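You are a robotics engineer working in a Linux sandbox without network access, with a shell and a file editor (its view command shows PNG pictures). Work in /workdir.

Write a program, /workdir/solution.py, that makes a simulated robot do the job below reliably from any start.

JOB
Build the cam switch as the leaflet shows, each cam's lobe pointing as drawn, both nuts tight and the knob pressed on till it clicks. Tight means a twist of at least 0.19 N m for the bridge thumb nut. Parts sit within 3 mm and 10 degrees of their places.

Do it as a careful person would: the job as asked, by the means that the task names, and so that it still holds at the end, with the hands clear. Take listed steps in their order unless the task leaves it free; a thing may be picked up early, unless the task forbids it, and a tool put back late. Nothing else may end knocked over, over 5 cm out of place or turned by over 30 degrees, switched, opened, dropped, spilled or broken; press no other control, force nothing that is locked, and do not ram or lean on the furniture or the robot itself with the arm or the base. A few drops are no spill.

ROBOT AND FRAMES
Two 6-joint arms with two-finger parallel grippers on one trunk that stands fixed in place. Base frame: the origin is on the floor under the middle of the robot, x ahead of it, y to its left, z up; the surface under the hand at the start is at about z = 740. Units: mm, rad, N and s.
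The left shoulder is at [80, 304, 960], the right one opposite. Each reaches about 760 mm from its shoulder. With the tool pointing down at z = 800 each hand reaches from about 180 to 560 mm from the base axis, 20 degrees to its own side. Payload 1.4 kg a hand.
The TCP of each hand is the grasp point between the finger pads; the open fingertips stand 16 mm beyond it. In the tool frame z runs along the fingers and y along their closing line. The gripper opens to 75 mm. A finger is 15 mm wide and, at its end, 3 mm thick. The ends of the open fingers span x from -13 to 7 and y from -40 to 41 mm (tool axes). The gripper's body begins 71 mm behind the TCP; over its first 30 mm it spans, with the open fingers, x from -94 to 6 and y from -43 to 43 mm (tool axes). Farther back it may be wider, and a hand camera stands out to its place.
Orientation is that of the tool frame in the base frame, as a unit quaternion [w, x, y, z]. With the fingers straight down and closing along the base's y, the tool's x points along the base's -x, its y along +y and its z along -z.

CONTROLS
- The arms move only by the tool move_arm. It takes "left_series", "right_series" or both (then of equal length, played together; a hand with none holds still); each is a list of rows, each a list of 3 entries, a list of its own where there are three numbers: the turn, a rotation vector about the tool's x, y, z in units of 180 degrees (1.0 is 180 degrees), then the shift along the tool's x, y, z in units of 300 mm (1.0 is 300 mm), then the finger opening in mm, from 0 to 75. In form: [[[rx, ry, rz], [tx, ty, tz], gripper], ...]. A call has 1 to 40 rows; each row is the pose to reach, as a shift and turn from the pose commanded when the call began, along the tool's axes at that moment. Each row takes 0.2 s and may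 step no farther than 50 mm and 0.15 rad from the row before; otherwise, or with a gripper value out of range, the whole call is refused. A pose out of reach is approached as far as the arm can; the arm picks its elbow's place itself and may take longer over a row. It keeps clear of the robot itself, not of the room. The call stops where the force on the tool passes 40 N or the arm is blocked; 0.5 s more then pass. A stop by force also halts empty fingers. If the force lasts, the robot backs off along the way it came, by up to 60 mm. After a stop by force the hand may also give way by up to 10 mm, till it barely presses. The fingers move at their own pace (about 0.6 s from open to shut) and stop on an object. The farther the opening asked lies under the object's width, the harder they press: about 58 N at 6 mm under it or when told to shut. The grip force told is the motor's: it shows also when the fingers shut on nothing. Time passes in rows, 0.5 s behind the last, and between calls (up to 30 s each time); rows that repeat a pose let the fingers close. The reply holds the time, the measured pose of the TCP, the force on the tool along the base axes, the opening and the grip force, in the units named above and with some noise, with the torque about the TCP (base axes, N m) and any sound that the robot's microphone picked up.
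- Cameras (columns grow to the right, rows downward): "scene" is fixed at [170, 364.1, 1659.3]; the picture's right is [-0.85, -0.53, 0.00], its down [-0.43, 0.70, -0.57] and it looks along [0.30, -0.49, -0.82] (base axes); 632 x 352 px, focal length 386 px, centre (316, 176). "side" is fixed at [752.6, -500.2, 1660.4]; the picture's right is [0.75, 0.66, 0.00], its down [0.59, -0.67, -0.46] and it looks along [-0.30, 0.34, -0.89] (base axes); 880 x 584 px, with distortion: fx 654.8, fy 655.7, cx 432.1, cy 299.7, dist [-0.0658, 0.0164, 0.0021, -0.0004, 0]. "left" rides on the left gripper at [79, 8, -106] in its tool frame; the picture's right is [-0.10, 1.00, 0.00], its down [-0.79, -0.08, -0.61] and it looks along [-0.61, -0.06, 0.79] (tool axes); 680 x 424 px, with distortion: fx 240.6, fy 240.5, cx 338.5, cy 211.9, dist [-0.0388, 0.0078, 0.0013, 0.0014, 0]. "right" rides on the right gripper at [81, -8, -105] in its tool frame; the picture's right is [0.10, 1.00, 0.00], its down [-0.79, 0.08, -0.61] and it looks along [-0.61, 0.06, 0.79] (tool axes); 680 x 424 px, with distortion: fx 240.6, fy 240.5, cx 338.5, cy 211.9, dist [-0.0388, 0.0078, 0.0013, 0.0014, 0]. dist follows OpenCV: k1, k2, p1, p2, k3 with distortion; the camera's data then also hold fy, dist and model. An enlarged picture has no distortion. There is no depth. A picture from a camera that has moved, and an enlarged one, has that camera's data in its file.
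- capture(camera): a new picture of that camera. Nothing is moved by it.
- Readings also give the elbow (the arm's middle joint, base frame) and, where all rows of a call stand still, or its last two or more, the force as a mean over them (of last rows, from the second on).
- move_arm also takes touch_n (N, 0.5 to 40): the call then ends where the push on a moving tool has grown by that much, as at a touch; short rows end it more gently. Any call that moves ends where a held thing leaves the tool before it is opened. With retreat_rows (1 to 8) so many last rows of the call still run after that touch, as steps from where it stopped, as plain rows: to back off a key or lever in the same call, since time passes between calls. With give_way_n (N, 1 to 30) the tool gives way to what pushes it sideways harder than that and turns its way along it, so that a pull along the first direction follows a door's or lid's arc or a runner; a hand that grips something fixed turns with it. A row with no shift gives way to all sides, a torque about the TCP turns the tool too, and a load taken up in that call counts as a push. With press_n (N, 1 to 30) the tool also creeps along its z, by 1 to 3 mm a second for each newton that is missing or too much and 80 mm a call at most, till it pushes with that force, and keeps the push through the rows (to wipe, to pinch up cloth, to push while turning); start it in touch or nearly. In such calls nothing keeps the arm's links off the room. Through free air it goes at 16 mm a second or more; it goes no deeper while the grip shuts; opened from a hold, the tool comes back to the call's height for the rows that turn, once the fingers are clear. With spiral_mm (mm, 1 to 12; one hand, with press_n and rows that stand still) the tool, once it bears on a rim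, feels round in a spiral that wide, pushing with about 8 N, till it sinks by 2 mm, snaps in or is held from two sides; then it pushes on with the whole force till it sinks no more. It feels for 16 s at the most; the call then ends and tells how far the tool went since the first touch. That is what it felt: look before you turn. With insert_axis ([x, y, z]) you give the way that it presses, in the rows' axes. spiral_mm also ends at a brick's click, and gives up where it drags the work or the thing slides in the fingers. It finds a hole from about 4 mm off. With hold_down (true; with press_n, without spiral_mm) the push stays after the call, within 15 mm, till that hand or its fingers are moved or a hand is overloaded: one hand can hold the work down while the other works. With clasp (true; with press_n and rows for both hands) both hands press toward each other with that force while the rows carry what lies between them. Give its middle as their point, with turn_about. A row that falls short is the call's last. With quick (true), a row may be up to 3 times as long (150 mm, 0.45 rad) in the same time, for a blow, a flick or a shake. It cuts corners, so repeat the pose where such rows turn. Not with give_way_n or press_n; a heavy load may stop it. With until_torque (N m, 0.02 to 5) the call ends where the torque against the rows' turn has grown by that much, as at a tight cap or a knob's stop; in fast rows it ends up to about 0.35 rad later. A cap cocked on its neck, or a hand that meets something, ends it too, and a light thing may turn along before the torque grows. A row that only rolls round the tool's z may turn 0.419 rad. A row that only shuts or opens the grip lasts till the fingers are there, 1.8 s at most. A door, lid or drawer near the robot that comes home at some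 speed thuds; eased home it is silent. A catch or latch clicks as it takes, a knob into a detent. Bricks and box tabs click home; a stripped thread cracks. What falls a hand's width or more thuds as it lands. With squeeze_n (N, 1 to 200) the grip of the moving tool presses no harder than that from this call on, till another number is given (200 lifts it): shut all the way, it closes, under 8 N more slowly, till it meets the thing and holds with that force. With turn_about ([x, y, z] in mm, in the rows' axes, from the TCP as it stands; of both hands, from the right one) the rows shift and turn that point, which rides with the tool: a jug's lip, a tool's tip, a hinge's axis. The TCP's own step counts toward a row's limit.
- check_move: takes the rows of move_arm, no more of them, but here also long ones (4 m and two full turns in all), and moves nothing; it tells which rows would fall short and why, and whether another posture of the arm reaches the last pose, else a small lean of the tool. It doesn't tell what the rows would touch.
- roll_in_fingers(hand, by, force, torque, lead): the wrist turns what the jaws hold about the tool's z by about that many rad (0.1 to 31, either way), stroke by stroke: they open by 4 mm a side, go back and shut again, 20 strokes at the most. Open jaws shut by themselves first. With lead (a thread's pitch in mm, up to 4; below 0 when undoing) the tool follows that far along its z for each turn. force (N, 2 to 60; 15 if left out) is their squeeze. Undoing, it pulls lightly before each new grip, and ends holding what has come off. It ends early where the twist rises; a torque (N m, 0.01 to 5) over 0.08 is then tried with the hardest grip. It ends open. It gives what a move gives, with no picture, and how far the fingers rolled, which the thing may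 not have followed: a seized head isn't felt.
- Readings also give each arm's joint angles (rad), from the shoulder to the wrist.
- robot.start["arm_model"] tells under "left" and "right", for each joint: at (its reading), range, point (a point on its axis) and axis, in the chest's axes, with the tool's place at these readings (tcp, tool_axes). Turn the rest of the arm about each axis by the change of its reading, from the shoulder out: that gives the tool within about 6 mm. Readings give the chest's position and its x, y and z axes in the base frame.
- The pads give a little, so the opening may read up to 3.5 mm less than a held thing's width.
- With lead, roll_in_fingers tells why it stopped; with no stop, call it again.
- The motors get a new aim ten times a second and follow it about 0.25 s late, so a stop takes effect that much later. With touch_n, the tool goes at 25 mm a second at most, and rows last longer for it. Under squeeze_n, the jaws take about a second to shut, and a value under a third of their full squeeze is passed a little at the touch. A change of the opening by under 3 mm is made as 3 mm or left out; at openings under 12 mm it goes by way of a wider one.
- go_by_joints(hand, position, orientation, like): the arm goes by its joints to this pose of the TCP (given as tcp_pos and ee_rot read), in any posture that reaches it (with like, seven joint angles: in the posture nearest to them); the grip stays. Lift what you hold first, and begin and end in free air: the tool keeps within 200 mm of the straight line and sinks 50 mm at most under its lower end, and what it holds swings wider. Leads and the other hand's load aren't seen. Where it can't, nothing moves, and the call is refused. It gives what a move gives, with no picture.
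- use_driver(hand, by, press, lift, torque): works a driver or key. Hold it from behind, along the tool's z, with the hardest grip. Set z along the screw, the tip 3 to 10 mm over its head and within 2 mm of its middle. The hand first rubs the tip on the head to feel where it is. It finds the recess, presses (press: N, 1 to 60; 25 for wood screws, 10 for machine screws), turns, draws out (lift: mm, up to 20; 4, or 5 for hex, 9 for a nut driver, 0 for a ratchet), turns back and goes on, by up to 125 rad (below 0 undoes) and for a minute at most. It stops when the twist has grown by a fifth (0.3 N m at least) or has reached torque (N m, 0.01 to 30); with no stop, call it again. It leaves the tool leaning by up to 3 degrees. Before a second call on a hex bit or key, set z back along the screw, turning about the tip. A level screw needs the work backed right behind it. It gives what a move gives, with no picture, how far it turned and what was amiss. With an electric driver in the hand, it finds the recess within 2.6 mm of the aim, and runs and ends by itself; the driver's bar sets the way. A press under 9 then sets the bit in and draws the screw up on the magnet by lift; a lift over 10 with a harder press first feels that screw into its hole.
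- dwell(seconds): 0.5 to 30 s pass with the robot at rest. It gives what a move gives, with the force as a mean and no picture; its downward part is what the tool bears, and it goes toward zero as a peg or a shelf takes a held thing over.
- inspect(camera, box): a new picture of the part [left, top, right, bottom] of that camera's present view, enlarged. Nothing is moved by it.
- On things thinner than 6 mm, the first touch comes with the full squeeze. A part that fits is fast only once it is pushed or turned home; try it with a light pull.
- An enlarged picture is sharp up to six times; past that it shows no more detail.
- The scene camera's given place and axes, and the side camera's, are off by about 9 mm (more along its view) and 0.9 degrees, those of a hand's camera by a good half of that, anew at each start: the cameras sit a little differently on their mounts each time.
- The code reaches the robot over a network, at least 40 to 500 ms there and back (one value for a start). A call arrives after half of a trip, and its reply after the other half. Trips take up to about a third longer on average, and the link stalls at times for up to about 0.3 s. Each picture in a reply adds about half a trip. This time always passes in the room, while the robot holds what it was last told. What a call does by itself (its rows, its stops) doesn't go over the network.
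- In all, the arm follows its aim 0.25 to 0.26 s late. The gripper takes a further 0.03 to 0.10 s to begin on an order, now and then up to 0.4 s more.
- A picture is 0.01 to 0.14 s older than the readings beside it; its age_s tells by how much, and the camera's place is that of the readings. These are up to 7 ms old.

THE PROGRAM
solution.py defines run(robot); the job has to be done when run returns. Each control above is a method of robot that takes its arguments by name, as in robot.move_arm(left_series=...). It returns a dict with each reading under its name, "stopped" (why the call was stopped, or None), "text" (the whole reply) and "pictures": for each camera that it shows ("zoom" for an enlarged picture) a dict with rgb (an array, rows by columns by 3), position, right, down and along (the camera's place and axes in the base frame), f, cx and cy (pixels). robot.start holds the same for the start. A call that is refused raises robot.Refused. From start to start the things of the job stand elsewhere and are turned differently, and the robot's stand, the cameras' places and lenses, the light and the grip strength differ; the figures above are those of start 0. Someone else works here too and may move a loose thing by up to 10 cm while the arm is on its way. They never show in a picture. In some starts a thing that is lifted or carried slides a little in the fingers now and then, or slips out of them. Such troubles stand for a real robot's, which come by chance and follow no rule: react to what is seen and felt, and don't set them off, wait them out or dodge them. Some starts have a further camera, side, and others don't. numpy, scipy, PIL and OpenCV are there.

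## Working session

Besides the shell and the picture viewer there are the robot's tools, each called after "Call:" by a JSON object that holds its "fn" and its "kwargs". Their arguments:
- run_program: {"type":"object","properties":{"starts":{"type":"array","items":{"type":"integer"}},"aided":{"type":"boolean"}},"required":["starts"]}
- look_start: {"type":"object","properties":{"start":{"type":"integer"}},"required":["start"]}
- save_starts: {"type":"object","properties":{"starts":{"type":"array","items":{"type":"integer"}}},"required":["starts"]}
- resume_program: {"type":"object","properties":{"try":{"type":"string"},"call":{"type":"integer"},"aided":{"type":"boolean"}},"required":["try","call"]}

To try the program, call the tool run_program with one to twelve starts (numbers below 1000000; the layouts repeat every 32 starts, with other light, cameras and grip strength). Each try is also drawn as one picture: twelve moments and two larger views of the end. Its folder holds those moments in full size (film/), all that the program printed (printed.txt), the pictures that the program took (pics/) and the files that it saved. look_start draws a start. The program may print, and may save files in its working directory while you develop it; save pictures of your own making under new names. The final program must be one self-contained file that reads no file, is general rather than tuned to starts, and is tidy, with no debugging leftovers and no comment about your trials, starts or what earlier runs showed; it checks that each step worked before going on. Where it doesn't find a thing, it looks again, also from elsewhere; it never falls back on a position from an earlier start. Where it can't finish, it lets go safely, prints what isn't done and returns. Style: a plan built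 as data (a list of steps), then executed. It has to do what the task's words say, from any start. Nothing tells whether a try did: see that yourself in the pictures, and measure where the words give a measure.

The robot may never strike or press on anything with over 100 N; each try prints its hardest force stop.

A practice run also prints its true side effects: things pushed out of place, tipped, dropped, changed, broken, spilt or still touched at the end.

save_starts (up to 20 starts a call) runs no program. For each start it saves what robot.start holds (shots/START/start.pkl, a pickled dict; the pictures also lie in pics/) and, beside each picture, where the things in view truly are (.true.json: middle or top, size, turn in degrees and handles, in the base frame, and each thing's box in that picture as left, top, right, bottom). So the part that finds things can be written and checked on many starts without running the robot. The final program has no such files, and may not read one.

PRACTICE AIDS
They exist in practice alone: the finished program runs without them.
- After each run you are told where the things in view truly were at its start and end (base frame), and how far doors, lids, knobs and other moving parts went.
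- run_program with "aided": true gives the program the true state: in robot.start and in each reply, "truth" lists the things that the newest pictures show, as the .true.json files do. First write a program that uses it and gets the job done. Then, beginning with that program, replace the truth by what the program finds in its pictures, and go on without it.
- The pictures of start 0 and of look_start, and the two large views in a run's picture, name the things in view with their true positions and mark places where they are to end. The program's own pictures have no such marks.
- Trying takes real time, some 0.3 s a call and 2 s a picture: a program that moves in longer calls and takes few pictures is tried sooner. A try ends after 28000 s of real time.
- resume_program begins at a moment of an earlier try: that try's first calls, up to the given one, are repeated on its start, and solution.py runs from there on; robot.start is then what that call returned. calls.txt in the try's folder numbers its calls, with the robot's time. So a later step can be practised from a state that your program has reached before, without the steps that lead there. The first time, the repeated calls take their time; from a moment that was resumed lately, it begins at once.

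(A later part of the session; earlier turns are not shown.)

Call:
{"fn": "resume_program", "kwargs": {"try": "026_start0", "call": 537}}

```text
start 0: the program ran to its end; ended at 917 s after 32 calls; force stops 0; side effects: cs knob is still touched; picture: runs/027_start0/film.png
truly, at the start (base frame, mm): cam switch base middle [502.0, -123.0, 789.0], turned -94.0 degrees; fibre barrier middle [550.0, 183.0, 757.0], turned -90.0 degrees; lever switch middle [665.0, 189.0, 745.0], turned 38.0 degrees; red cam middle [474.0, -306.0, 756.0], turned -25.0 degrees; fibre barrier middle [550.0, 131.0, 757.0], turned -90.0 degrees; lever switch middle [665.0, 109.0, 745.0], turned -117.0 degrees; yellow cam middle [460.0, -427.0, 756.0], turned 31.0 degrees; fibre barrier middle [550.0, 79.0, 757.0], turned -90.0 degrees; lever switch middle [424.0, 190.0, 747.0], turned 0.0 degrees; blue cam middle [562.0, -442.0, 752.0], turned -124.0 degrees; fibre barrier middle [550.0, 27.0, 757.0], turned -90.0 degrees; lever switch middle [480.0, 28.0, 753.0], turned -90.0 degrees; white cam middle [541.0, -273.0, 756.0], turned 0.0 degrees; switch bridge middle [603.0, -335.0, 752.0], turned -90.0 degrees; bridge thumb nut middle [437.0, 256.0, 747.0], turned -125.0 degrees; bridge thumb nut middle [603.0, 58.0, 755.0], turned 118.0 degrees
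truly, at the end (base frame, mm): cam switch base middle [502.0, -124.0, 789.0], turned -94.0 degrees; fibre barrier middle [503.0, -107.0, 804.0], turned -95.0 degrees; lever switch middle [504.0, -105.0, 812.0], turned -94.0 degrees; red cam middle [505.0, -137.0, 764.0], turned -4.0 degrees; fibre barrier middle [503.0, -107.0, 774.0], turned -95.0 degrees; lever switch middle [504.0, -105.0, 797.0], turned -95.0 degrees; yellow cam middle [498.0, -136.0, 779.0], turned 176.0 degrees; fibre barrier middle [504.0, -106.0, 789.0], turned -95.0 degrees; lever switch middle [503.0, -105.0, 766.0], turned -94.0 degrees; blue cam middle [501.0, -140.0, 794.0], turned -94.0 degrees; fibre barrier middle [504.0, -107.0, 758.0], turned -94.0 degrees; lever switch middle [504.0, -105.0, 781.0], turned -94.0 degrees; white cam middle [497.0, -137.0, 810.0], turned 175.0 degrees; switch bridge middle [502.0, -123.0, 823.0], turned -95.0 degrees; bridge thumb nut middle [437.0, 256.0, 747.0], turned -125.0 degrees; bridge thumb nut middle [603.0, 58.0, 755.0], turned 118.0 degrees
['stopped', 'text', 'clock', 'left_tcp_pos', 'left_ee_rot', 'left_force', 'left_ft_torque', 'left_gripper_width', 'left_grasp_force', 'left_joint angles', 'left_elbow', 'right_tcp_pos', 'right_ee_rot', 'right_force', 'right_ft_torque', 'right_gripper_width', 'right_grasp_force', 'right_joint angles', 'right_elbow', 'chest position', 'chest axes', '3.71 times; it has an f, cx and cy of its own', 'pictures', 'arm_model'] ['zoom'] 3.71 times; it has an f, cx and cy of its own
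resumed at 537 sig miss 0.2645751311065085
real 199 cpu 9 73
```

```bash
cd /workdir && cat runs/027_start0/trace.txt | cut -c1-300 | grep -v lineup | tail -52
```

```text
[539 0]  base 0.62 [-0.04 -0.11  0.23] [-0.    0.08  0.07]
[539 0]  grip 0.72 22.8 [-0.69 -0.57  1.65] [-0.11  0.74  3.46]
[539 0] [ 0.28 -0.11  3.48]
[540 889] F 3 True aim [ 0.    0.97  0.56  0.21 -0.17 -0.01] q [ 0.02 -0.2   0.8  -0.73  0.07 -0.12] [4.9, 1.5, 3.3] [0.01, 0.11, 0.08] []
[542 889]  base 0.63 [-0.26  0.25 -0.25] [ 0.03 -0.01  0.01]
[542 889]  grip 0.71 22.8 [-0.02 -0.04  0.04] [-0.09 -0.09  0.25]
[542 889] held [ 0.32 -0.17  1.82] [ 0.81  0.04 -0.27]
[543 892] F 6 True aim [ 0.    1.95  1.12  0.41 -0.34 -0.02] q [-0.03  0.18  0.5  -0.47  0.05 -0.01] [-3.2, -1.6, 3.3] [-0.02, -0.02, 0.03] []
[545 892]  base 0.62 [-0.47 -0.42 -0.52] [-0.12  0.04  0.08]
[545 892]  grip 0.72 22.8 [-0.03 -0.04  0.01] [0.01 0.13 1.22]
[545 892] held [ 0.15 -0.16  0.75] [ 0.83  0.04 -0.36]
[546 895] F 9 True aim [ 0.    2.92  1.68  0.62 -0.5  -0.03] q [ 0.    0.11  0.71 -0.62  0.06 -0.08] [-1.8, -2.5, 6.8] [-0.06, 0.03, 0.05] []
[548 895]  base 0.62 [-0.38  0.07 -0.41] [-0.08 -0.03  0.01]
[548 895]  grip 0.73 22.8 [-0.02 -0.02  0.04] [-0.06 -0.06  0.13]
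[548 895] held [ 0.17 -0.18  0.72] [ 0.76 -0.01 -0.35]
[549 898] F 12 True aim [ 0.    3.89  2.24  0.82 -0.67 -0.04] q [-0.06  0.17  0.74 -0.65 -0.03 -0.13] [0.7, -0.2, 11.2] [-0.08, 0.06, -0.01] []
[551 898]  base 0.62 [-0.11 -0.53 -0.38] [-0.06 -0.03 -0.04]
[551 898]  grip 0.74 22.8 [-0.03 -0.01  0.02] [-0.03  0.09  0.7 ]
[551 898] held [ 0.18 -0.18  0.63] [ 0.71  0.11 -0.35]
[552 901] F 16 True aim [ 0.    5.19  2.99  1.1  -0.9  -0.05] q [-0.02  0.23  0.79 -0.66  0.05 -0.08] [1.6, 0.7, 14.3] [-0.03, 0.08, -0.01] []
[554 901]  base 0.61 [-0.34 -0.05 -0.59] [-0.1  -0.08 -0.05]
[554 901]  grip 0.74 22.8 [ 0.02  0.01 -0.  ] [ 0.02 -0.01  0.23]
[554 901] held [ 0.22 -0.22  0.62] [ 0.73  0.15 -0.3 ]
[555 904] F 20 True aim [ 0.    6.49  3.73  1.37 -1.12 -0.07] q [-0.04  0.34  0.94 -0.93  0.05 -0.1 ] [1.6, 1.1, 17.9] [-0.01, 0.1, -0.02] ['heard: snap']
[557 904]  base 0.62 [-0.3  -0.11 -0.21] [-0.1  -0.05  0.01]
[557 904]  grip 0.7 22.8 [ 0.11  0.1  -0.12] [  0.01  -0.12 -11.97]
[557 904] held [ 0.41  0.29 -0.45] [ 0.82  0.03 -0.32]
[558 907] F 25 True aim [ 0.    8.11  4.67  1.71 -1.4  -0.08] q [-0.01  0.31  1.16 -0.87 -0.04 -0.03] [-1.8, -1.1, 22.0] [-0.04, 0.07, 0.03] []
[560 907]  base 0.62 [-1.69  0.29 -1.04] [-0.23 -0.12  0.01]
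[560 907]  grip 0.69 22.5 [-0.03  0.02 -0.04] [  0.05   0.12 -11.96]
[560 907] held [ 0.45  0.31 -0.44] [ 0.82  0.19 -0.25]
[561 910] F 30 True aim [ 0.    9.73  5.6   2.06 -1.68 -0.1 ] q [ 0.03  0.81  1.3  -0.58 -0.01 -0.01] [-2.0, -1.6, 25.9] [0.04, -0.08, 0.0] []
[563 910]  base 0.61 [-3.46 -1.42 -4.55] [-0.73 -0.19  0.17]
[563 910]  grip 0.7 22.5 [-0.   -0.02  0.01] [ -0.03  -0.04 -11.91]
[563 910] held [ 0.36  0.47 -0.63] [ 0.79 -0.03 -0.39]
[564 914] F 35 False aim [ 0.   11.35  6.53  2.4  -1.96 -0.12] q [-0.02  0.28  0.64 -0.8   0.13 -0.02] [1.0, -0.3, 4.1] [-0.1, 0.25, 0.0] ['stops so far: 1', 'stopped in row 4 (right hand): the arm was blocked; the commanded pose is now the measured one']
[566 914]  base 0.63 [6.66 1.71 7.57] [ 1.47  0.53 -0.09]
[566 914]  grip 0.7 22.5 [-0.03  0.01 -0.05] [0.03 0.2  0.03]
[566 914] held [ 0.36  0.48 -0.7 ] [ 0.77  0.14 -0.4 ]
[569 917]  base 0.62 [ 0.15 -0.12 -0.14] [-0.05 -0.07 -0.06]
[569 917]  grip 0.69 22.5 [-0.02 -0.07  0.04] [ -0.21  -0.11 -11.99]
[569 917] held [ 0.36  0.35 -0.54]
```

```bash
cd /workdir
grep -n "SEATED\|===" runs/018_start15/trace.txt | cut -c1-120; awk '/=== step 9/{f=1} f' runs/018_start15/trace.txt | grep -v lineup | sed -n 8,30p | cut -c1-130; echo; awk '/=== step 12/{f=1} f' runs/018_start2/trace.txt | grep -v lineup | head -60 | cut -c1-130
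```

```text
23:[42 73] === step 0 barrier
109:[102 146] SEATED 0 0.8 [ 0.02 -0.09  0.45] [ 0.14  0.4  -1.82]
110:[102 146] === step 1 switch
151:[139 205] SEATED 1 0.14 [-3.61 -0.08 -3.94] [ 5.34  2.68 -2.53]
152:[139 205] === step 2 red cam
198:[179 262] SEATED 2 0.71 [-0.02 -0.31  1.12] [-0.59 -0.35 -1.25]
199:[179 262] === step 3 barrier
243:[219 319] SEATED 3 0.22 [-2.74 -0.32  2.56] [ 3.78 -0.89  2.37]
244:[219 319] === step 4 switch
284:[255 367] SEATED 4 0.31 [ 0.3  -0.04 -0.08] [-4.09 -0.95  2.04]
285:[255 367] === step 5 yellow cam
314:[286 417] SEATED 5 0.67 [-0.41 -0.22  1.43] [-0.01 -0.63 -0.21]
315:[286 417] === step 6 barrier
360:[327 475] SEATED 6 0.35 [-3.49 -0.04  3.68] [ 4.12 -0.93  1.12]
361:[327 475] === step 7 switch
419:[388 581] SEATED 7 0.41 [0.36 0.09 0.64] [ 0.06 -0.49  0.56]
420:[388 581] === step 8 blue cam
444:[414 626] SEATED 8 0.66 [0.13 0.26 0.95] [ 0.2  -1.22 -0.11]
445:[414 626] === step 9 barrier
[426 649] sunk 1.27 [-0.42  0.95  0.67]
[427 651] closed 33.3 49.8
[429 653]  grip 0.68 33.3 [ 0.79 -0.01 -0.09] [ 0.2  -0.58  0.14]
[429 653] route 9 left 0.37 0.0 2.96
[432 658]  base 0.71 [1.04 1.85 0.07] [-0.01  0.01  0.29]
[432 658]  grip 0.75 33.3 [-0.1  -0.02 -0.  ] [-0.04  0.21 -0.06]
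[432 658] gap 11.19 [ 6.65 -2.49] [ 1.01 -0.49 -0.93]
[434 661]  base 0.66 [-1.12 -0.88 -0.07] [-0.07 -0.01 -0.1 ]
[434 661]  grip 0.74 33.3 [ 0.09  0.03 -0.06] [-0.05 -0.13 -0.14]
[434 661] gap 9.44 [0.79 2.82] [ 0.78 -0.7  -0.02]
[436 662]  base 0.63 [ 0.01 -0.37  0.1 ] [-0.01 -0.02 -0.06]
[436 662]  grip 0.75 33.3 [ 0.09  0.03 -0.05] [ 0.03 -0.02  0.17]
[436 662] gap 9.39 [1.55 2.27] [ 0.65 -0.91  0.07]
[438 665]  base 0.69 [-0.12  0.75 -0.66] [-0.03  0.08 -0.01]
[438 665]  grip 0.74 33.3 [-0.11 -0.09  0.06] [-0.24  0.1  -0.4 ]
[438 665] entered [0.38 0.97 1.73] [-0.24 -0.32 -0.29]
[440 667]  base 0.66 [-0.02 -0.29  1.04] [ 0.01 -0.03  0.01]
[440 667]  grip 0.74 33.3 [-0.15  0.08  0.11] [0.44 0.03 0.73]
[440 667] gap 13.84 [-0.32  0.2 ] [ 0.05 -0.13  0.42]
[444 671]  base 0.63 [ 0.29 -0.26 -0.4 ] [ 0.03 -0.   -0.  ]
[444 671]  grip 0.72 33.3 [ 0.02 -0.09 -0.04] [-0.42  0.01 -0.68]
[444 671] gap 14.02 [1.54 2.53] [ 0.25 -0.54 -0.65]
[448 674]  base 0.62 [-0.29  0.14  0.04] [ 0.   -0.01 -0.04]

[435 819] === step 12 bridge
[438 827] spot bridge [ 603.32 -133.44  753.  ] 0.83 True
[438 827] fetch bridge right [np.float64(inf), np.float64(2.81)] [ 605.89 -133.16  743.15] 0.55 42.13 45.7
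[440 835] again 0.85 [ 1.53  6.8  -4.77] [ 1.34 -0.05  0.4 ]
[442 838] again 0.93 [-0.36 -1.33 -1.02] [-0.83  0.02 -0.3 ]
[444 840] again 0.92 [ 0.37 -0.39  0.22] [ 0.03 -0.05 -0.05]
[445 844] sunk 10.66 [1.66 0.33 2.17]
[446 846] sunk 2.17 [1.81 0.43 1.36]
[447 849] sunk 1.36 [1.41 0.34 1.27]
[448 850] closed 29.5 51.6
[450 853]  grip 0.78 29.5 [-0.24 -0.51  0.02] [ 0.25  0.2  -1.37]
[450 853] route 12 right 0.92 0.0 2.53
[453 858]  base 0.8 [ 1.78 -0.61 -0.77] [ 0.07  0.16 -0.26]
[453 858]  grip 0.84 29.5 [ 0.81 -0.14  0.27] [ 0.4  -0.11 -0.27]
[453 858] gap 13.47 [ 1.4  -4.54] [0.83 0.12 0.31]
[455 862]  base 0.13 [0.27 0.5  0.82] [-0. -0.  0.]
[455 862] route 12 right 0.92 0.0 2.53
[458 865]  base 0.81 [-1.48  1.78 -0.23] [-0.01 -0.1   0.19]
[458 865]  grip 0.84 29.5 [-0.1  -0.   -0.07] [ 0.12  0.1  -0.1 ]
[458 865] gap 11.22 [1.52 1.87] [ 0.24  0.45 -0.38]
[462 871]  base 0.64 [0.05 0.87 0.  ] [-0.05  0.57  0.06]
[462 871]  grip 0.83 29.5 [ 0.   -0.01 -0.02] [ 0.05  0.05 -0.07]
[462 871] gap 12.15 [0.69 0.59] [-0.04  0.41 -0.23]
[466 876]  base 0.63 [ 0.89 -0.44 -0.42] [0.04 0.05 0.  ]
[466 876]  grip 0.84 29.5 [-0.06  0.01 -0.02] [ 0.04  0.06 -0.08]
[466 876] gap 12.43 [-0.79  0.82] [-0.01  0.9  -0.21]
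[470 881]  base 0.69 [-0.27  0.13  0.45] [ 0.05  0.09 -0.01]
[470 881]  grip 0.85 29.5 [-0.05 -0.01 -0.04] [ 0.03  0.05 -0.05]
[470 881] gap 11.81 [-1.36  0.94] [0.18 0.95 0.07]
[474 886]  base 0.65 [-0.26  0.08  0.06] [ 0.01 -0.    0.  ]
[474 886]  grip 0.83 29.5 [0.03 0.01 0.02] [ 0.06  0.04 -0.06]
[474 886] gap 11.46 [-0.94  1.23] [ 0.29  0.9  -0.08]
[478 890]  base 0.68 [ 0.46 -0.02 -0.02] [ 0.01 -0.   -0.  ]
[478 890]  grip 0.83 29.5 [-0.08 -0.01 -0.05] [ 0.02  0.06 -0.06]
[478 890] gap 11.31 [-1.09  0.62] [ 0.18  0.99 -0.03]
[482 895]  base 0.66 [-0.44  0.55 -0.37] [-0.02 -0.01  0.02]
[482 895]  grip 0.84 29.5 [-0.   -0.   -0.01] [ 0.06  0.04 -0.04]
[482 895] gap 11.05 [-0.85  1.13] [ 0.39  0.93 -0.06]
[486 900]  base 0.62 [ 0.81 -0.93  0.13] [ 0.01  0.   -0.02]
[486 900]  grip 0.83 29.5 [ 0.01  0.01 -0.  ] [ 0.07  0.04 -0.06]
[486 900] gap 11.18 [-0.99  0.43] [ 0.28  1.1  -0.04]
[490 905]  base 0.59 [ 0.01 -0.19  0.23] [ 0.01 -0.   -0.02]
[490 905]  grip 0.84 29.3 [ 0.08 -0.03  0.02] [ 0.01  0.03 -0.03]
[490 905] gap 10.73 [-0.61  0.78] [ 0.34  1.03 -0.19]
[494 910]  base 0.53 [-0.14 -0.25 -0.09] [-0.01 -0.    0.  ]
[494 910]  grip 0.85 29.3 [-0.04  0.   -0.03] [ 0.02  0.03 -0.05]
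[494 910] gap 10.11 [-0.84  0.4 ] [ 0.27  1.03 -0.17]
[498 915]  base 0.54 [-0.27 -0.69 -0.2 ] [ 0.03 -0.19 -0.03]
[498 915]  grip 0.83 29.3 [-0.04  0.01 -0.02] [ 0.06  0.04 -0.06]
[498 915] gap 8.93 [-0.78  0.68] [ 0.51  1.14 -0.04]
[502 920]  base 0.49 [-1.21  1.75 -3.01] [-0.35 -0.28  0.46]
[502 920]  grip 0.84 29.3 [ 0.06 -0.01  0.01] [-0.02  0.02 -0.03]
[502 920] gap 12.5 [0.87 1.37] [ 1.03  1.25 -0.47]
[506 925]  base 0.5 [ 0.23 -1.78  1.84] [ 0.23  0.25 -0.3 ]
[506 925]  grip 0.85 29.3 [-0.04 -0.03 -0.02] [ 0.07  0.04 -0.05]
[506 925] gap 9.41 [-2.83 -0.21] [0.49 1.53 0.23]
[508 927]  base 0.52 [ 0.2  -0.52 -0.21] [-0.02 -0.01  0.01]
[508 927]  grip 0.85 29.3 [-0.06  0.   -0.03] [ 0.03  0.02 -0.05]
[508 927] gap 9.26 [-1.85  1.65] [ 1.07  1.24 -0.03]
[510 930]  base 0.28 [0.29 0.18 0.12] [ 0.   -0.   -0.01]
```

```bash
cd /workdir && awk '/=== step 10/{f=1} /=== step 11/{f=0} f' runs/018_start9/trace.txt | grep -v lineup | head -40 | cut -c1-130; grep SEATED runs/018_start2/trace.txt
```

```text
[399 718] === step 10 switch
[402 726] spot switch [434.29   9.54 753.  ] 0.45 True
[403 726] spot switch [626.   322.04 753.  ] 0.65 True
[403 726] fetch switch left [np.float64(8.85), np.float64(inf)] [629.94 315.51 741.33] 41.95 30.4 48.0
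[405 735] again 0.66 [-1.96 -2.59 -4.11] [1.08 0.85 0.37]
[407 738] again 0.71 [-1.96 -1.78  3.34] [-0.12 -0.87 -0.73]
[411 743] again 0.7 [-0.2  -1.89  0.29] [ 0.09 -0.13 -0.27]
[414 746] again 0.72 [ 0.1   0.73 -0.28] [-0.28  0.22 -0.02]
[415 750] sunk 4.81 [ 0.34  0.09 -0.75]
[416 751] closed 27.4 56.3
[418 754]  grip 0.26 27.4 [-3.04  0.99  2.23] [ 0.68 -2.03 14.98]
[418 754] route 10 left inf 0.0 3.07
[421 767] down [-2.3  -1.4   0.47]
[423 771] fetch switch left [np.float64(0.32), np.float64(0.49)] [ 345. -170.  740.] 0.0 24.0 43.7
[425 776] again 0.74 [-2.65 -7.18  0.9 ] [ -1.48  -0.32 -13.25]
[427 779] again 0.72 [0.9  0.5  0.91] [ 0.24  0.4  -0.2 ]
[429 781] again 0.71 [-0.47 -0.21 -0.28] [-0.01 -0.11 -0.04]
[430 784] sunk 1.74 [-0.16  0.58 -1.75]
[431 786] closed 27.1 56.6
[433 788]  grip 0.62 27.1 [ 0.23  0.1  -0.78] [-0.02 -0.37  0.06]
[433 788] route 10 left 0.19 0.7 2.32
[436 793]  base 0.76 [-0.44 -0.36 -0.06] [-0.05  0.02 -0.12]
[436 793]  grip 0.64 27.1 [ 0.05  0.07 -0.03] [ 0.22 -0.05  0.58]
[436 793] gap 13.66 [-1.15  2.75] [ 1.36 -0.81  1.05]
[438 796]  base 0.77 [ 0.32  0.02 -0.06] [ 0.   -0.01  0.06]
[438 796]  grip 0.65 27.1 [ 0.12  0.01 -0.08] [ 0.12 -0.03  0.  ]
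[438 796] gap 11.63 [1.53 2.52] [ 1.67 -1.53 -0.12]
[440 800]  base 0.76 [-0.44  0.59 -0.09] [ 0.01  0.08 -0.01]
[440 800]  grip 0.59 27.1 [ 0.33 -0.   -0.12] [0.04 0.   0.48]
[440 800] entered [ 0.32 -0.33 -8.87] [ 0.13 -0.66  0.34]
[444 804]  base 0.74 [1.62 0.66 0.52] [ 0.07 -0.11  0.13]
[445 804] SEATED 10 0.74 [-0.41 -0.32  0.97] [-0.3  -0.52 -0.51]
[97 182] SEATED 0 0.81 [-0.17  0.32  0.43] [-0.08 -1.37  0.41]
[126 239] SEATED 1 0.7 [0.48 0.02 0.07] [-0.19 -0.67 -0.04]
[163 310] SEATED 2 0.69 [-0.37  0.55  0.74] [1.   0.08 2.55]
[196 374] SEATED 3 0.82 [ 0.   -0.05  0.12] [-0.18 -1.21 -0.22]
[227 431] SEATED 4 0.71 [0.51 0.08 1.05] [ 1.51 -1.21 -0.23]
[260 492] SEATED 5 0.17 [ 0.32 -0.17 -0.54] [ 2.28 -2.56 -0.24]
[288 545] SEATED 6 0.78 [0.36 0.22 0.67] [-0.   -1.48  0.01]
[318 600] SEATED 7 0.7 [-0.34  0.21  1.08] [-0.25  0.26  0.13]
[347 658] SEATED 8 0.7 [ 0.96 -0.35  2.5 ] [-0.37 -0.78  0.1 ]
[377 710] SEATED 9 0.79 [ 0.38 -0.34  0.37] [ 0.49 -1.09 -0.24]
[408 764] SEATED 10 0.74 [-0.47  0.05  1.02] [ 0.2  -0.7   0.16]
[435 819] SEATED 11 0.47 [0.   0.51 2.47] [-5.5  -0.59 -1.96]
[572 1008] SEATED 12 0.89 [-0.01  0.58 -0.38] [ 0.14  0.17 -0.03]
```

```bash
cd /workdir; wc -l src/*.py; cat src/80_build.py src/90_plan.py
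```

```text
  113 src/10_geom.py
  247 src/20_vision.py
  139 src/25_shapes.py
   87 src/27_kinds.py
   57 src/30_chain.py
  228 src/40_hand.py
  102 src/50_calib.py
  121 src/60_find.py
  161 src/70_grips.py
  247 src/80_build.py
   39 src/90_plan.py
 1541 total
# ---------------------------------------------------------------- building

TRIES = 12  # for each step, rests on the table included
LEANS = [rx(0), *rx([-12, 12]), *ry([-24, -12, 12, 24]), *rz([-12, 12])]


class Builder:
    def __init__(self, robot):
        self.robot = robot
        self.hands = [Hand(robot, side) for side in ("left", "right")]
        self.number = 0  # of the step in hand
        self.route = None
        self.hint = None  # where the part was set down

    @property
    def step(self):
        return PLAN[self.number]

    @property
    def kind(self):
        return self.step.kind

    def build(self):
        try:
            calibrate(self.hands)
            while self.number < len(PLAN):
                self.do_step()
                self.number += 1
        except Trouble as trouble:
            print(f"Stopped: {trouble}. Not done:", ", ".join(step.kind.name for step in PLAN[self.number:]))
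        for hand in self.hands:
            hand.park()

    def do_step(self):
        self.route, self.hint = Route(self.hands, self.number), None
        for _ in range(TRIES):
            try:
                hand = next((hand for hand in self.hands if hand.grip is not None), None) or self.fetch()
                cost, spin, drop = self.route.seating(hand)
                detour, tool, rest = self.route.resting(hand, [])
                trace('route', self.number, hand.side, cost, drop, detour)
                if cost <= detour and np.isfinite(cost):
                    hand.grip = spin @ hand.grip
                    self.thread(hand)
                    return self.step.finish(self, hand, drop)
                self.set_down(hand, tool, rest)
            except Trouble as trouble:
                print(f"Step {self.number + 1}, {self.kind.name}: {trouble}")
                for hand in self.hands:
                    if hand.width < 8 or hand.opening > 0:
                        hand.grip = None
        raise Trouble(f"the {self.kind.name} could not be fitted")

    def use(self, hand):
        """Gets the other arm out of the way."""
        for other in self.hands:
            if other is not hand:
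                other.park()
        return hand

    # ---- seeing

    def screens(self, hand):
        return [hand.fingers(), (assembly(self.number), hand.base)]

    def sightings(self):
        """Yields (hand, pose, surroundings) for parts of the step's kind, looking from more and more places."""
        kind, (left, right) = self.kind, self.hands
        hint, self.hint = self.hint, None
        if hint is not None:
            yield None, hint, bare_table
        side = 1 if kind in (BARRIER, SWITCH, NUT) else -1
        for aside, back, tilt in product((255, 0, -255, 450, -450), (0,), (22,)):
            y = left.base[1, 3] + side * aside
            hand = self.use(left if y > 0 else right)
            R = pointing(0, tilt)
            hand.travel(pose([290 - back, y, 1070] - R @ hand.mount[:3, 3], R), 75)
            survey = Survey(hand.look(level(rect(340, 520, (520, y)), TABLE)), self.screens(hand), y)
            for place in survey.spots(kind)[:6]:
                view = hand.look(span(place, kind.radius + 12))
                T, score = recognise(kind, view, place, 6 + kind.radius / 2, self.screens(hand))
                trace('spot', kind.name, place, score, score > 0 and has_colour(kind, view, T, survey.table_tone))
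                if score > GOOD_FIT and has_colour(kind, view, T, survey.table_tone):
                    yield hand, T, survey.surroundings(kind, T)

    def spot_again(self, hand, T, radius):
        """Measures a loose part from near by."""
        kind, middle = self.kind, at(T, self.kind.middle)
        view = hand.look(span(middle, 0.8 * kind.radius + radius))
        found, score = track(kind.shape, [view], T, radius, self.screens(hand), rz([0, -8, 8]))
        if score < 0.6:
            found, score = max([(found, score), recognise(kind, view, middle, radius, self.screens(hand))], key=lambda f: f[1])
        trace('again', score, at(found, kind.middle) - middle, np.degrees(turn_of(found @ inv(T))))
        if score < GOOD_FIT:
            raise Trouble("it is no longer where it was seen")
        return kind.like(found, T)

    def see_grip(self, hand, view=None):
        """Measures how the part sits in the fingers."""
        kind = self.kind
        if hand.width < 8:
            raise Trouble("the hand is empty")
        view = view or hand.look(at(hand.tool @ inv(hand.grip), kind.middle + 1.5 * (kind.shape.corners - kind.middle)))
        guess = hand.tool @ inv(hand.grip)
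        T, score = fit([(kind.shape, view)], guess, (6, 3, 3), self.screens(hand))
        if score < 0.7:
            T, score = max([(T, score), track(kind.shape, [view], guess, 10, self.screens(hand), LEANS)], key=lambda f: f[1])
        trace(' grip', score, hand.width, (inv(guess) @ T)[:3, 3], np.degrees(turn_of(inv(guess) @ T)))
        if score < 0.35:
            raise Trouble("it cannot be made out in the hand")
        hand.grip = inv(kind.like(T, guess)) @ hand.tool

    def see_base(self, hand, wide=False):
        """Measures the base, and the held part over it, in the same picture."""
        step, views = self.step, []
        if wide:
            views.append(hand.look(at(hand.base, BASE_SPAN)))
        near = np.vstack([span(np.r_[step.seat[:2, 3], step.tip - 8], 20), at(step.seat, self.kind.shape.corners) + UP * step.travel])
        screens, points = [hand.fingers()], at(hand.base, near)
        if hand.grip is not None:
            screens.append((self.kind.shape, hand.tool @ inv(hand.grip)))
            points = np.vstack([points, at(screens[1][1], self.kind.shape.corners)])
        views.append(hand.look(points))
        shape = assembly(self.number)
        if wide:
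            T, score = track(shape, views, hand.base, 15, screens)
        else:
            T, score = track(shape, views, hand.base, 4, screens, spread=[3] * 3 + [0.1] * 3)
        trace(' base', score, at(T, near[0]) - at(hand.base, near[0]), np.degrees(turn_of(inv(hand.base) @ T)))
        if score < 0.3:
            raise Trouble("the base cannot be made out")
        hand.base = T
        if hand.grip is not None:
            self.see_grip(hand, views[-1])

    def held(self, hand):
        """The held part's pose relative to its seat, in the base's axes."""
        M = inv(hand.base) @ hand.tool @ inv(hand.grip)
        return pose(M[:3, 3] - self.step.seat[:3, 3], M[:3, :3] @ self.step.seat[:3, :3].T)

    def over_seat(self, hand, height):
        """The tool's pose with the held part that high over its seat."""
        return hand.base @ shifted(self.step.seat, UP * height) @ hand.grip

    # ---- handling

    def fetch(self):
        """Finds a part and takes it; gives the hand that holds it."""
        for seer, T, surroundings in self.sightings():
            options = [(hand, *self.route.grasp(hand, T, surroundings)) for hand in self.hands]
            hand, cost, tool, opening = min(options, key=lambda option: option[1] + 0.2 * (option[0] is not seer))
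            trace('fetch', self.kind.name, hand.side, [round(o[1], 2) for o in options], T[:3, 3], lean(T @ pose(R=rx(180))), lean(tool), opening)
            if np.isfinite(cost):
                self.take(self.use(hand), T, surroundings, tool, opening)
                return hand
        raise Trouble("no such part is found within reach")

    def take(self, hand, T, surroundings, tool, opening):
        hand.travel(shifted(tool, upward(tool) * 38), min(75, opening + 14))
        T = self.spot_again(hand, T, 22)
        cost, tool, opening = self.route.grasp(hand, T, surroundings, hand.tool)
        if not np.isfinite(cost):
            raise Trouble("there is no room to take it")
        way, grip = upward(tool), inv(T) @ tool
        hand.glide(shifted(tool, way * 30), hand.swung(tool, 7), opening=opening)
        for _ in range(3):
            T = self.spot_again(hand, T, 6)
            tool = self.same_grip(hand, T, grip)
            if hand.line_up(tool, PAD, 1.5):
                break
        for extra in (1, 2.5, 4):
            left = at(hand.tool, PAD)[2] - at(tool, PAD)[2]
            if left > 1:
                hand.sink(left + extra)
                trace('sunk', left, at(hand.tool, PAD) - at(tool, PAD))
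        hand.set_opening(0)
        hand.grip = inv(T) @ hand.tool
        hand.grip[:3, 3] -= hand.grip[:3, 1] * (hand.grip[:3, 1] @ (hand.grip[:3, 3] - grip[:3, 3]))
        trace('closed', hand.width, hand.reply[hand.side + '_grasp_force'])
        if hand.width < 8:
            hand.set_opening(opening)
        hand.glide(shifted(hand.tool, way * 40))
        if hand.opening > 0:
            raise Trouble("the fingers missed it")
        self.see_grip(hand)

    def same_grip(self, hand, T, grip):
        tools = T @ self.kind.spins @ grip
        return tools[np.argmax((tools[:, :3, :3] * hand.tool[:3, :3]).sum((1, 2)))]

    def let_go(self, hand, height):
        hand.set_opening(min(75, hand.width + 12))
        hand.grip = None
        hand.glide(shifted(hand.tool, UP * height))

    def set_down(self, hand, tool, rest):
        if tool is None:
            raise Trouble("there is no way to set it down")
        hand.travel(shifted(tool, UP * 12))
        hand.glide(shifted(tool, UP * -6), free=False)
        trace('down', hand.tool[:3, 3] - tool[:3, 3])
        self.let_go(hand, 35)
        self.hint = rest

    def thread(self, hand):
        """Gets the held part started on its posts."""
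        step = self.step
        hand.travel(hand.swung(self.over_seat(hand, step.travel), HOVER))
        self.see_base(hand, wide=True)
        for patience in range(20):
            entry, point = self.over_seat(hand, step.travel - 0.5), inv(hand.grip)[:3, 3]
            steps, shifts = hand.steps_to(entry, point)
            gap = -shifts[1, 2]
            trace('gap', gap, self.held(hand)[:2, 3], np.degrees(turn_of(self.held(hand))))
            if not 3 < gap < HOVER + 6 or np.abs(steps[WRIST]).max() > np.radians(1.5):
                hand.glide(hand.swung(entry, 10 + max(0, 3 - gap) / 2), free=gap > 3)
            elif hand.line_up(entry, point, step.play * (1 + patience / 30), 0.6 * self.kind.radius):
                hand.sink(gap + 9)
                self.see_base(hand)
                trace('entered', self.held(hand)[:3, 3] - UP * step.travel, np.degrees(turn_of(self.held(hand))))
                if self.held(hand)[2, 3] < step.travel - 2.5 and norm(self.held(hand)[:2, 3]) < 3.5:
                    return
                hand.glide(shifted(hand.tool, UP * HOVER))
            self.see_base(hand)
        raise Trouble("it does not go over its posts")

    def slide_home(self, hand, drop):
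        """Guides the part down its posts as far as the hand can follow, lets go and checks its seat."""
        stalls = 0
        while stalls < 3 and (height := self.held(hand)[2, 3]) > drop + 2.5:
            hand.glide(self.over_seat(hand, max(height - 16, drop) - 2 * stalls), free=False)
            trace('slide', self.held(hand)[:3, 3], np.degrees(turn_of(self.held(hand))))
            if self.held(hand)[2, 3] > height - 1.5:
                stalls += 1
                self.see_base(hand)
        self.let_go(hand, self.step.travel + 2 * HOVER - self.held(hand)[2, 3])
        self.see_base(hand, wide=True)
        seat = hand.base @ self.step.seat
        view = hand.look(span(at(seat, self.kind.middle), self.kind.radius))
        T, score = fit([(self.kind.shape, view)], seat, (12, 6, 3, 3), self.screens(hand))
        trace('SEATED', self.number, score, (inv(seat) @ T)[:3, 3], np.degrees(turn_of(inv(seat) @ T)))

    def screw_home(self, hand, drop):
        raise NotImplementedError

    def press_home(self, hand, drop):
        raise NotImplementedError
# ---------------------------------------------------------------- the plan

@dataclass(frozen=True, eq=False)
class Step:
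    kind: Kind
    seat: np.ndarray  # the part's pose on the finished base
    tip: float  # the height of the posts that it goes over
    play: float  # how far off it may be when it meets them
    finish: object  # what is done once it is on them
    turns: tuple = ()  # degrees that the hand has to be able to turn it by

    @property
    def travel(self):
        return self.tip - self.seat[2, 3]

    @property
    def most_drop(self):
        return min(self.travel - 6, 40) if self.finish is Builder.slide_home else 0.5


def leaflet():
    """The steps as the leaflet shows them. The lobes' headings count from the base's x."""
    steps = []
    for row, (cam, lobe) in enumerate([(RED_CAM, 90), (YELLOW_CAM, -90), (BLUE_CAM, 0), (WHITE_CAM, -90)]):
        height = 12.2 + row * 15.2
        steps += [Step(BARRIER, pose([*PIN_CENTRE, height]), PIN_TIP, 0.6, Builder.slide_home),
                  Step(SWITCH, pose([*PIN_CENTRE, height + 5.15]), PIN_TIP, 0.6, Builder.slide_home),
                  Step(cam, pose([*SHAFT, 13.2 + row * 15.3], rz(lobe)), SHAFT_TIP, 1.3, Builder.slide_home)]
    steps.append(Step(BRIDGE, pose([0, 0, SHOULDER]), STUD_TIP, 0.7, Builder.slide_home))
    steps += [Step(NUT, pose([*stud, SHOULDER + 7.7]), STUD_TIP, 0.7, Builder.screw_home, (-30, -60)) for stud in STUDS]
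    steps.append(Step(KNOB, pose([*SHAFT, SHOULDER + 8.7]), SHAFT_TIP, 0.6, Builder.press_home))
    return steps


PLAN = leaflet()


def run(robot):
    Builder(robot).build()
```

```bash
cd /workdir; cat src/40_hand.py
```

```text
# How far each joint's aim has to lead it before it moves, upward and downward in its reading,
# and how much farther for each metre that the arm is stretched out.
FRICTION = np.radians([[0.5, 0.55, 0.9, 0.95, 0.95, 0.8], [-0.5, -0.5, -1.15, -1.0, -0.95, -0.85]])
FRICTION_GROWTH = np.radians([[0, 2.45, 0, 0, 0, 0], [0, -3.3, 0, 0, 0, 0]])
# A one-row pulse moves a joint by this share of its size beyond a threshold.
PULSE_GAIN = np.array([1, 1, 1, 0.5, 0.48, 0.42])
PULSE_THRESHOLD = np.radians([0, 0, 0, 1.05, 1.3, 1.15])
WRIST, FINE = [3, 4, 5], [1, 3, 4, 5]
CARRY_HEIGHT = 885.0


def camera_pose(picture):
    axes = np.array([picture["right"], picture["down"], picture["along"]]).T
    return pose(picture["position"], Rotation.from_matrix(axes).as_matrix())


def row_lengths(A, B):
    """How many rows of move_arm it takes from one pose to another."""
    return max(norm(B[:3, 3] - A[:3, 3]) / 48, norm(turn_of(inv(A) @ B)) / 0.145)


class Hand:
    """One arm with its gripper and camera. Poses given to and by it are true ones, not readings."""

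    def __init__(self, robot, side):
        self.robot, self.side = robot, side
        self.sign = 1 if side == "left" else -1
        self.chain = Chain(robot.start, side)
        self.errors = np.zeros(15)  # joint offsets behind the tool's turn, those behind its place, a shift
        self.friction = np.zeros((2, 6))  # what this arm has beyond the usual
        self.take_in(robot.start)
        self.aim, self.aim_known = self.read, False
        self.opening = 75
        self.lens = robot.start["pictures"][side]
        self.mount = self.stated_mount = inv(self.read) @ camera_pose(self.lens)
        self.looks = 0
        self.base = None  # where this hand last saw the base
        self.grip = None  # the tool's pose in the frame of the part that it holds

    # ---- where it is

    def take_in(self, reply):
        self.read = pose(reply[self.side + "_tcp_pos"],
                         Rotation.from_quat(np.roll(reply[self.side + "_ee_rot"], -1)).as_matrix())
        self.width = reply[self.side + "_gripper_width"]
        self.reply = reply

    @property
    def q(self):
        return self.chain.joints(self.read)

    @property
    def tool(self):
        return self.forward(self.q)

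    def forward(self, q, errors=None):
        turned, placed, shift = np.split(self.errors if errors is None else errors, [6, 12])
        return pose(self.chain.forward(q + placed)[..., :3, 3] + shift, self.chain.forward(q + turned)[..., :3, :3])

    def joints(self, T):
        read = T
        for _ in range(3):
            q = self.chain.joints(read)
            read, got = self.chain.forward(q), self.forward(q)
            read = pose(read[..., :3, 3] + T[..., :3, 3] - got[..., :3, 3], (read @ inv(got) @ T)[..., :3, :3])
        return self.chain.joints(read)

    def slack(self, T):
        return np.minimum(self.chain.slack(self.joints(T)), self.chain.slack(self.chain.joints(T)))

    # ---- seeing

    def look(self, points):
        """An enlarged picture of the place that the points span."""
        local = at(inv(self.tool @ self.mount), points)
        flat = np.clip(local[:, :2] / np.maximum(local[:, 2:], 1), -1.6, 1.6)
        square = (flat ** 2).sum(1, keepdims=True)
        k1, k2 = self.lens["dist"][:2]
        pixels = flat * (1 + k1 * square + k2 * square ** 2) * self.lens["f"] + [self.lens["cx"], self.lens["cy"]]
        size = np.array(self.lens["rgb"].shape[1::-1])
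        low, high = np.clip(pixels.min(0), 0, size), np.clip(pixels.max(0), 0, size)
        half = np.maximum((high - low) / 2, size / 12)
        middle = np.clip((low + high) / 2, half, size - half)
        box = np.r_[middle - half, middle + half].round(1).tolist()
        picture = self.robot.inspect(camera=self.side, box=box)["pictures"]["zoom"]
        self.looks += 1
        self.stated_mount = blend(self.stated_mount, inv(self.read) @ camera_pose(picture), 1 / min(self.looks, 15))
        self.read = camera_pose(picture) @ inv(self.stated_mount)
        return View(picture, self.tool @ self.mount)

    def fingers(self):
        """The gripper as a screen for fits."""
        return gripper_shape(round(self.width * 2) / 2), self.tool

    # ---- moving

    def send(self, aims, openings=None, **options):
        """Plays joint aims as rows, filled in and split into calls as the limits ask."""
        rows, last = [], self.aim
        for q, opening in zip(aims, [self.opening] * len(aims) if openings is None else openings):
            T = self.chain.forward(q)
            count = max(1, int(np.ceil(row_lengths(last, T))))
            rows += [(blend(last, T, k / count), opening) for k in range(1, count + 1)]
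            last = T
        while rows:
            batch, rows = rows[:40], rows[40:]
            steps = [(inv(self.aim) @ T, opening) for T, opening in batch]
            series = [[(turn_of(S) / np.pi).tolist(), (S[:3, 3] / 300).tolist(), float(opening)] for S, opening in steps]
            self.take_in(self.robot.move_arm(**{self.side + "_series": series}, **options))
            self.aim, self.opening = batch[-1]
            if self.reply["stopped"] or "out of reach" in self.reply["text"]:
                self.aim, self.aim_known = self.read, False
                return False
        return True

    def ramp(self, poses, start, pace=0.8):
        """Joint aims that ease along poses from the joints at start, each leading its joint by the friction."""
        path = [start] + list(self.joints(np.array(poses)))
        read = self.chain.forward(np.array(path))
        marks = np.cumsum([0] + [row_lengths(A, B) + 1e-6 for A, B in zip(read, read[1:])])
        strides = np.r_[0.4, 0.8, np.ones(max(0, int(np.ceil(marks[-1] / pace - 2.1)))), 0.55, 0.25, 0.1]
        stops = np.cumsum(strides) / strides.sum() * marks[-1]
        qs = np.array([np.interp(stops, marks, joint) for joint in np.transpose(path)]).T
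        aims, way, held = [], np.zeros(6), start.copy()
        for q in qs:
            due = np.abs(q - held) > np.radians(0.15)
            way[due], held[due] = np.sign(q - held)[due], q[due]
            leads = FRICTION + self.friction + FRICTION_GROWTH * self.chain.stretch(q) / 1000
            aims.append(q + np.select([way > 0, way < 0], leads))
        return aims + aims[-1:] * 2 + [qs[-1]]

    def follow(self, poses, free=True, opening=None):
        """Goes along poses, changing the opening at the highest. A free move also teaches the friction."""
        aims = self.ramp(poses, self.q)
        heights = self.chain.forward(np.array(aims))[:, 2, 3]
        risen = np.maximum.accumulate(heights > heights.max() - 8)
        if not self.send(aims, np.where(risen, self.opening if opening is None else opening, self.opening)):
            raise Trouble(f"the {self.side} arm was stopped on its way")
        if free:
            lead, short = aims[-2] - aims[-1], np.clip(aims[-1] - self.q, -0.008, 0.008)
            self.friction = np.clip(self.friction + 0.2 * short * [lead > 0, lead < 0], -0.009, 0.009)

    @staticmethod
    def line(A, B):
        count = int(np.ceil(row_lengths(A, B) * 2)) + 1
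        return [blend(A, B, k / count) for k in range(1, count + 1)]

    def glide(self, *goals, **options):
        """Goes along straight lines through the goals."""
        self.follow([T for A, B in zip([self.tool, *goals], goals) for T in self.line(A, B)], **options)

    def climb(self, T):
        """Poses from T straight up to carrying height, drawn in toward the shoulder only where reach asks."""
        inward = unit((self.chain.foot - T[:3, 3]) * [1, 1, 0])
        ups = np.arange(0, max(1, CARRY_HEIGHT + 5 - T[2, 3]), 10)
        poses = shifted(T, ups[:, None, None] * UP + np.outer(np.arange(0, 120, 3), inward))
        return list(poses[np.arange(len(ups)), np.argmax(np.minimum(self.slack(poses), min(0.01, self.slack(T))), 1)])

    def travel(self, goal, opening=None):
        """Goes up, over everything that stands on the table and down to the goal."""
        if self.slack(goal) < -0.05:
            raise Trouble(f"a place is out of the {self.side} arm's reach")
        if not self.aim_known:
            self.follow(self.climb(shifted(self.tool, UP * 10)), free=False)
            self.fix_aim()
        up, down = self.climb(self.tool), self.climb(goal)[::-1]
        share = np.linspace(0, 1, 20)[1:-1, None]
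        over = self.forward(self.joints(up[-1]) * (1 - share) + self.joints(down[0]) * share)
        over[:, 2, 3] = np.maximum(over[:, 2, 3], min(up[-1][2, 3], down[0][2, 3]))
        self.follow(up + list(over) + down, opening=opening)

    def fix_aim(self):
        """Rows count from the robot's own aim; after a stop it is set anew, in free air."""
        here = self.read
        try:
            self.take_in(self.robot.go_by_joints(
                hand=self.side, position=here[:3, 3].tolist(), like=list(self.reply[self.side + "_joint angles"]),
                orientation=np.roll(Rotation.from_matrix(here[:3, :3]).as_quat(), 1).tolist()))
            self.aim, self.aim_known = here, True
        except self.robot.Refused:
            pass

    def steps_to(self, goal, point):
        """Shoulder and wrist steps that bring a point of the tool and its heading to the goal's.

        Also gives how far each of these steps moves the point."""
        q, here = self.q, self.tool
        moves = np.array([np.r_[at(T, point) - at(here, point), turn_of(T @ inv(here))[2]]
                          for T in [*self.forward(q + np.eye(6)[FINE] * 1e-3), goal]])
        steps, shifts = np.zeros(6), np.zeros((6, 3))
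        steps[FINE] = np.linalg.solve(moves[:4].T, moves[4]) * 1e-3
        shifts[FINE] = moves[:4, :3] * steps[FINE, None] * 1e3
        return steps, shifts

    def line_up(self, goal, point, tolerance, reach=12):
        """Nudges the wrist till the shoulder alone would bring the tool to the goal.

        Reach is how far the work extends from the point. Says whether it was lined up already."""
        for count in range(3):
            steps, shifts = self.steps_to(goal, point)
            miss = norm(shifts[WRIST].sum(0)) + reach * abs(steps[5])
            trace('  lineup', count, miss, np.degrees(steps[FINE]), shifts[1, 2])
            if miss < tolerance:
                break
            steps[:3] = 0
            due = np.abs(steps) * [0, 0, 0, 250, 170, 45 + reach] > tolerance / 4
            size = np.minimum(np.abs(steps) / PULSE_GAIN + PULSE_THRESHOLD, np.radians(4.5))
            q = self.q
            self.send([q + due * np.sign(steps) * size, q + due * steps])
        return count == 0

    def swung(self, T, height):
        """Where the shoulder alone takes a tool pose when it lifts the fingertips by that height."""
        q, step = self.joints(T), np.eye(6)[1] * 1e-3
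        return self.forward(q + step * height / (at(self.forward(q + step), PAD) - at(T, PAD))[2])

    def sink(self, depth):
        self.follow([self.swung(self.tool, -depth)], free=False)

    def set_opening(self, opening, **options):
        self.send([self.q] * 2, [self.opening, opening], **options)

    def park(self):
        rest = pose([300, self.sign * 330, 960], pointing(0, 5))
        if norm(self.tool[:3, 3] - rest[:3, 3]) > 60 and self.sign * self.tool[1, 3] < 300:
            self.travel(rest)
```

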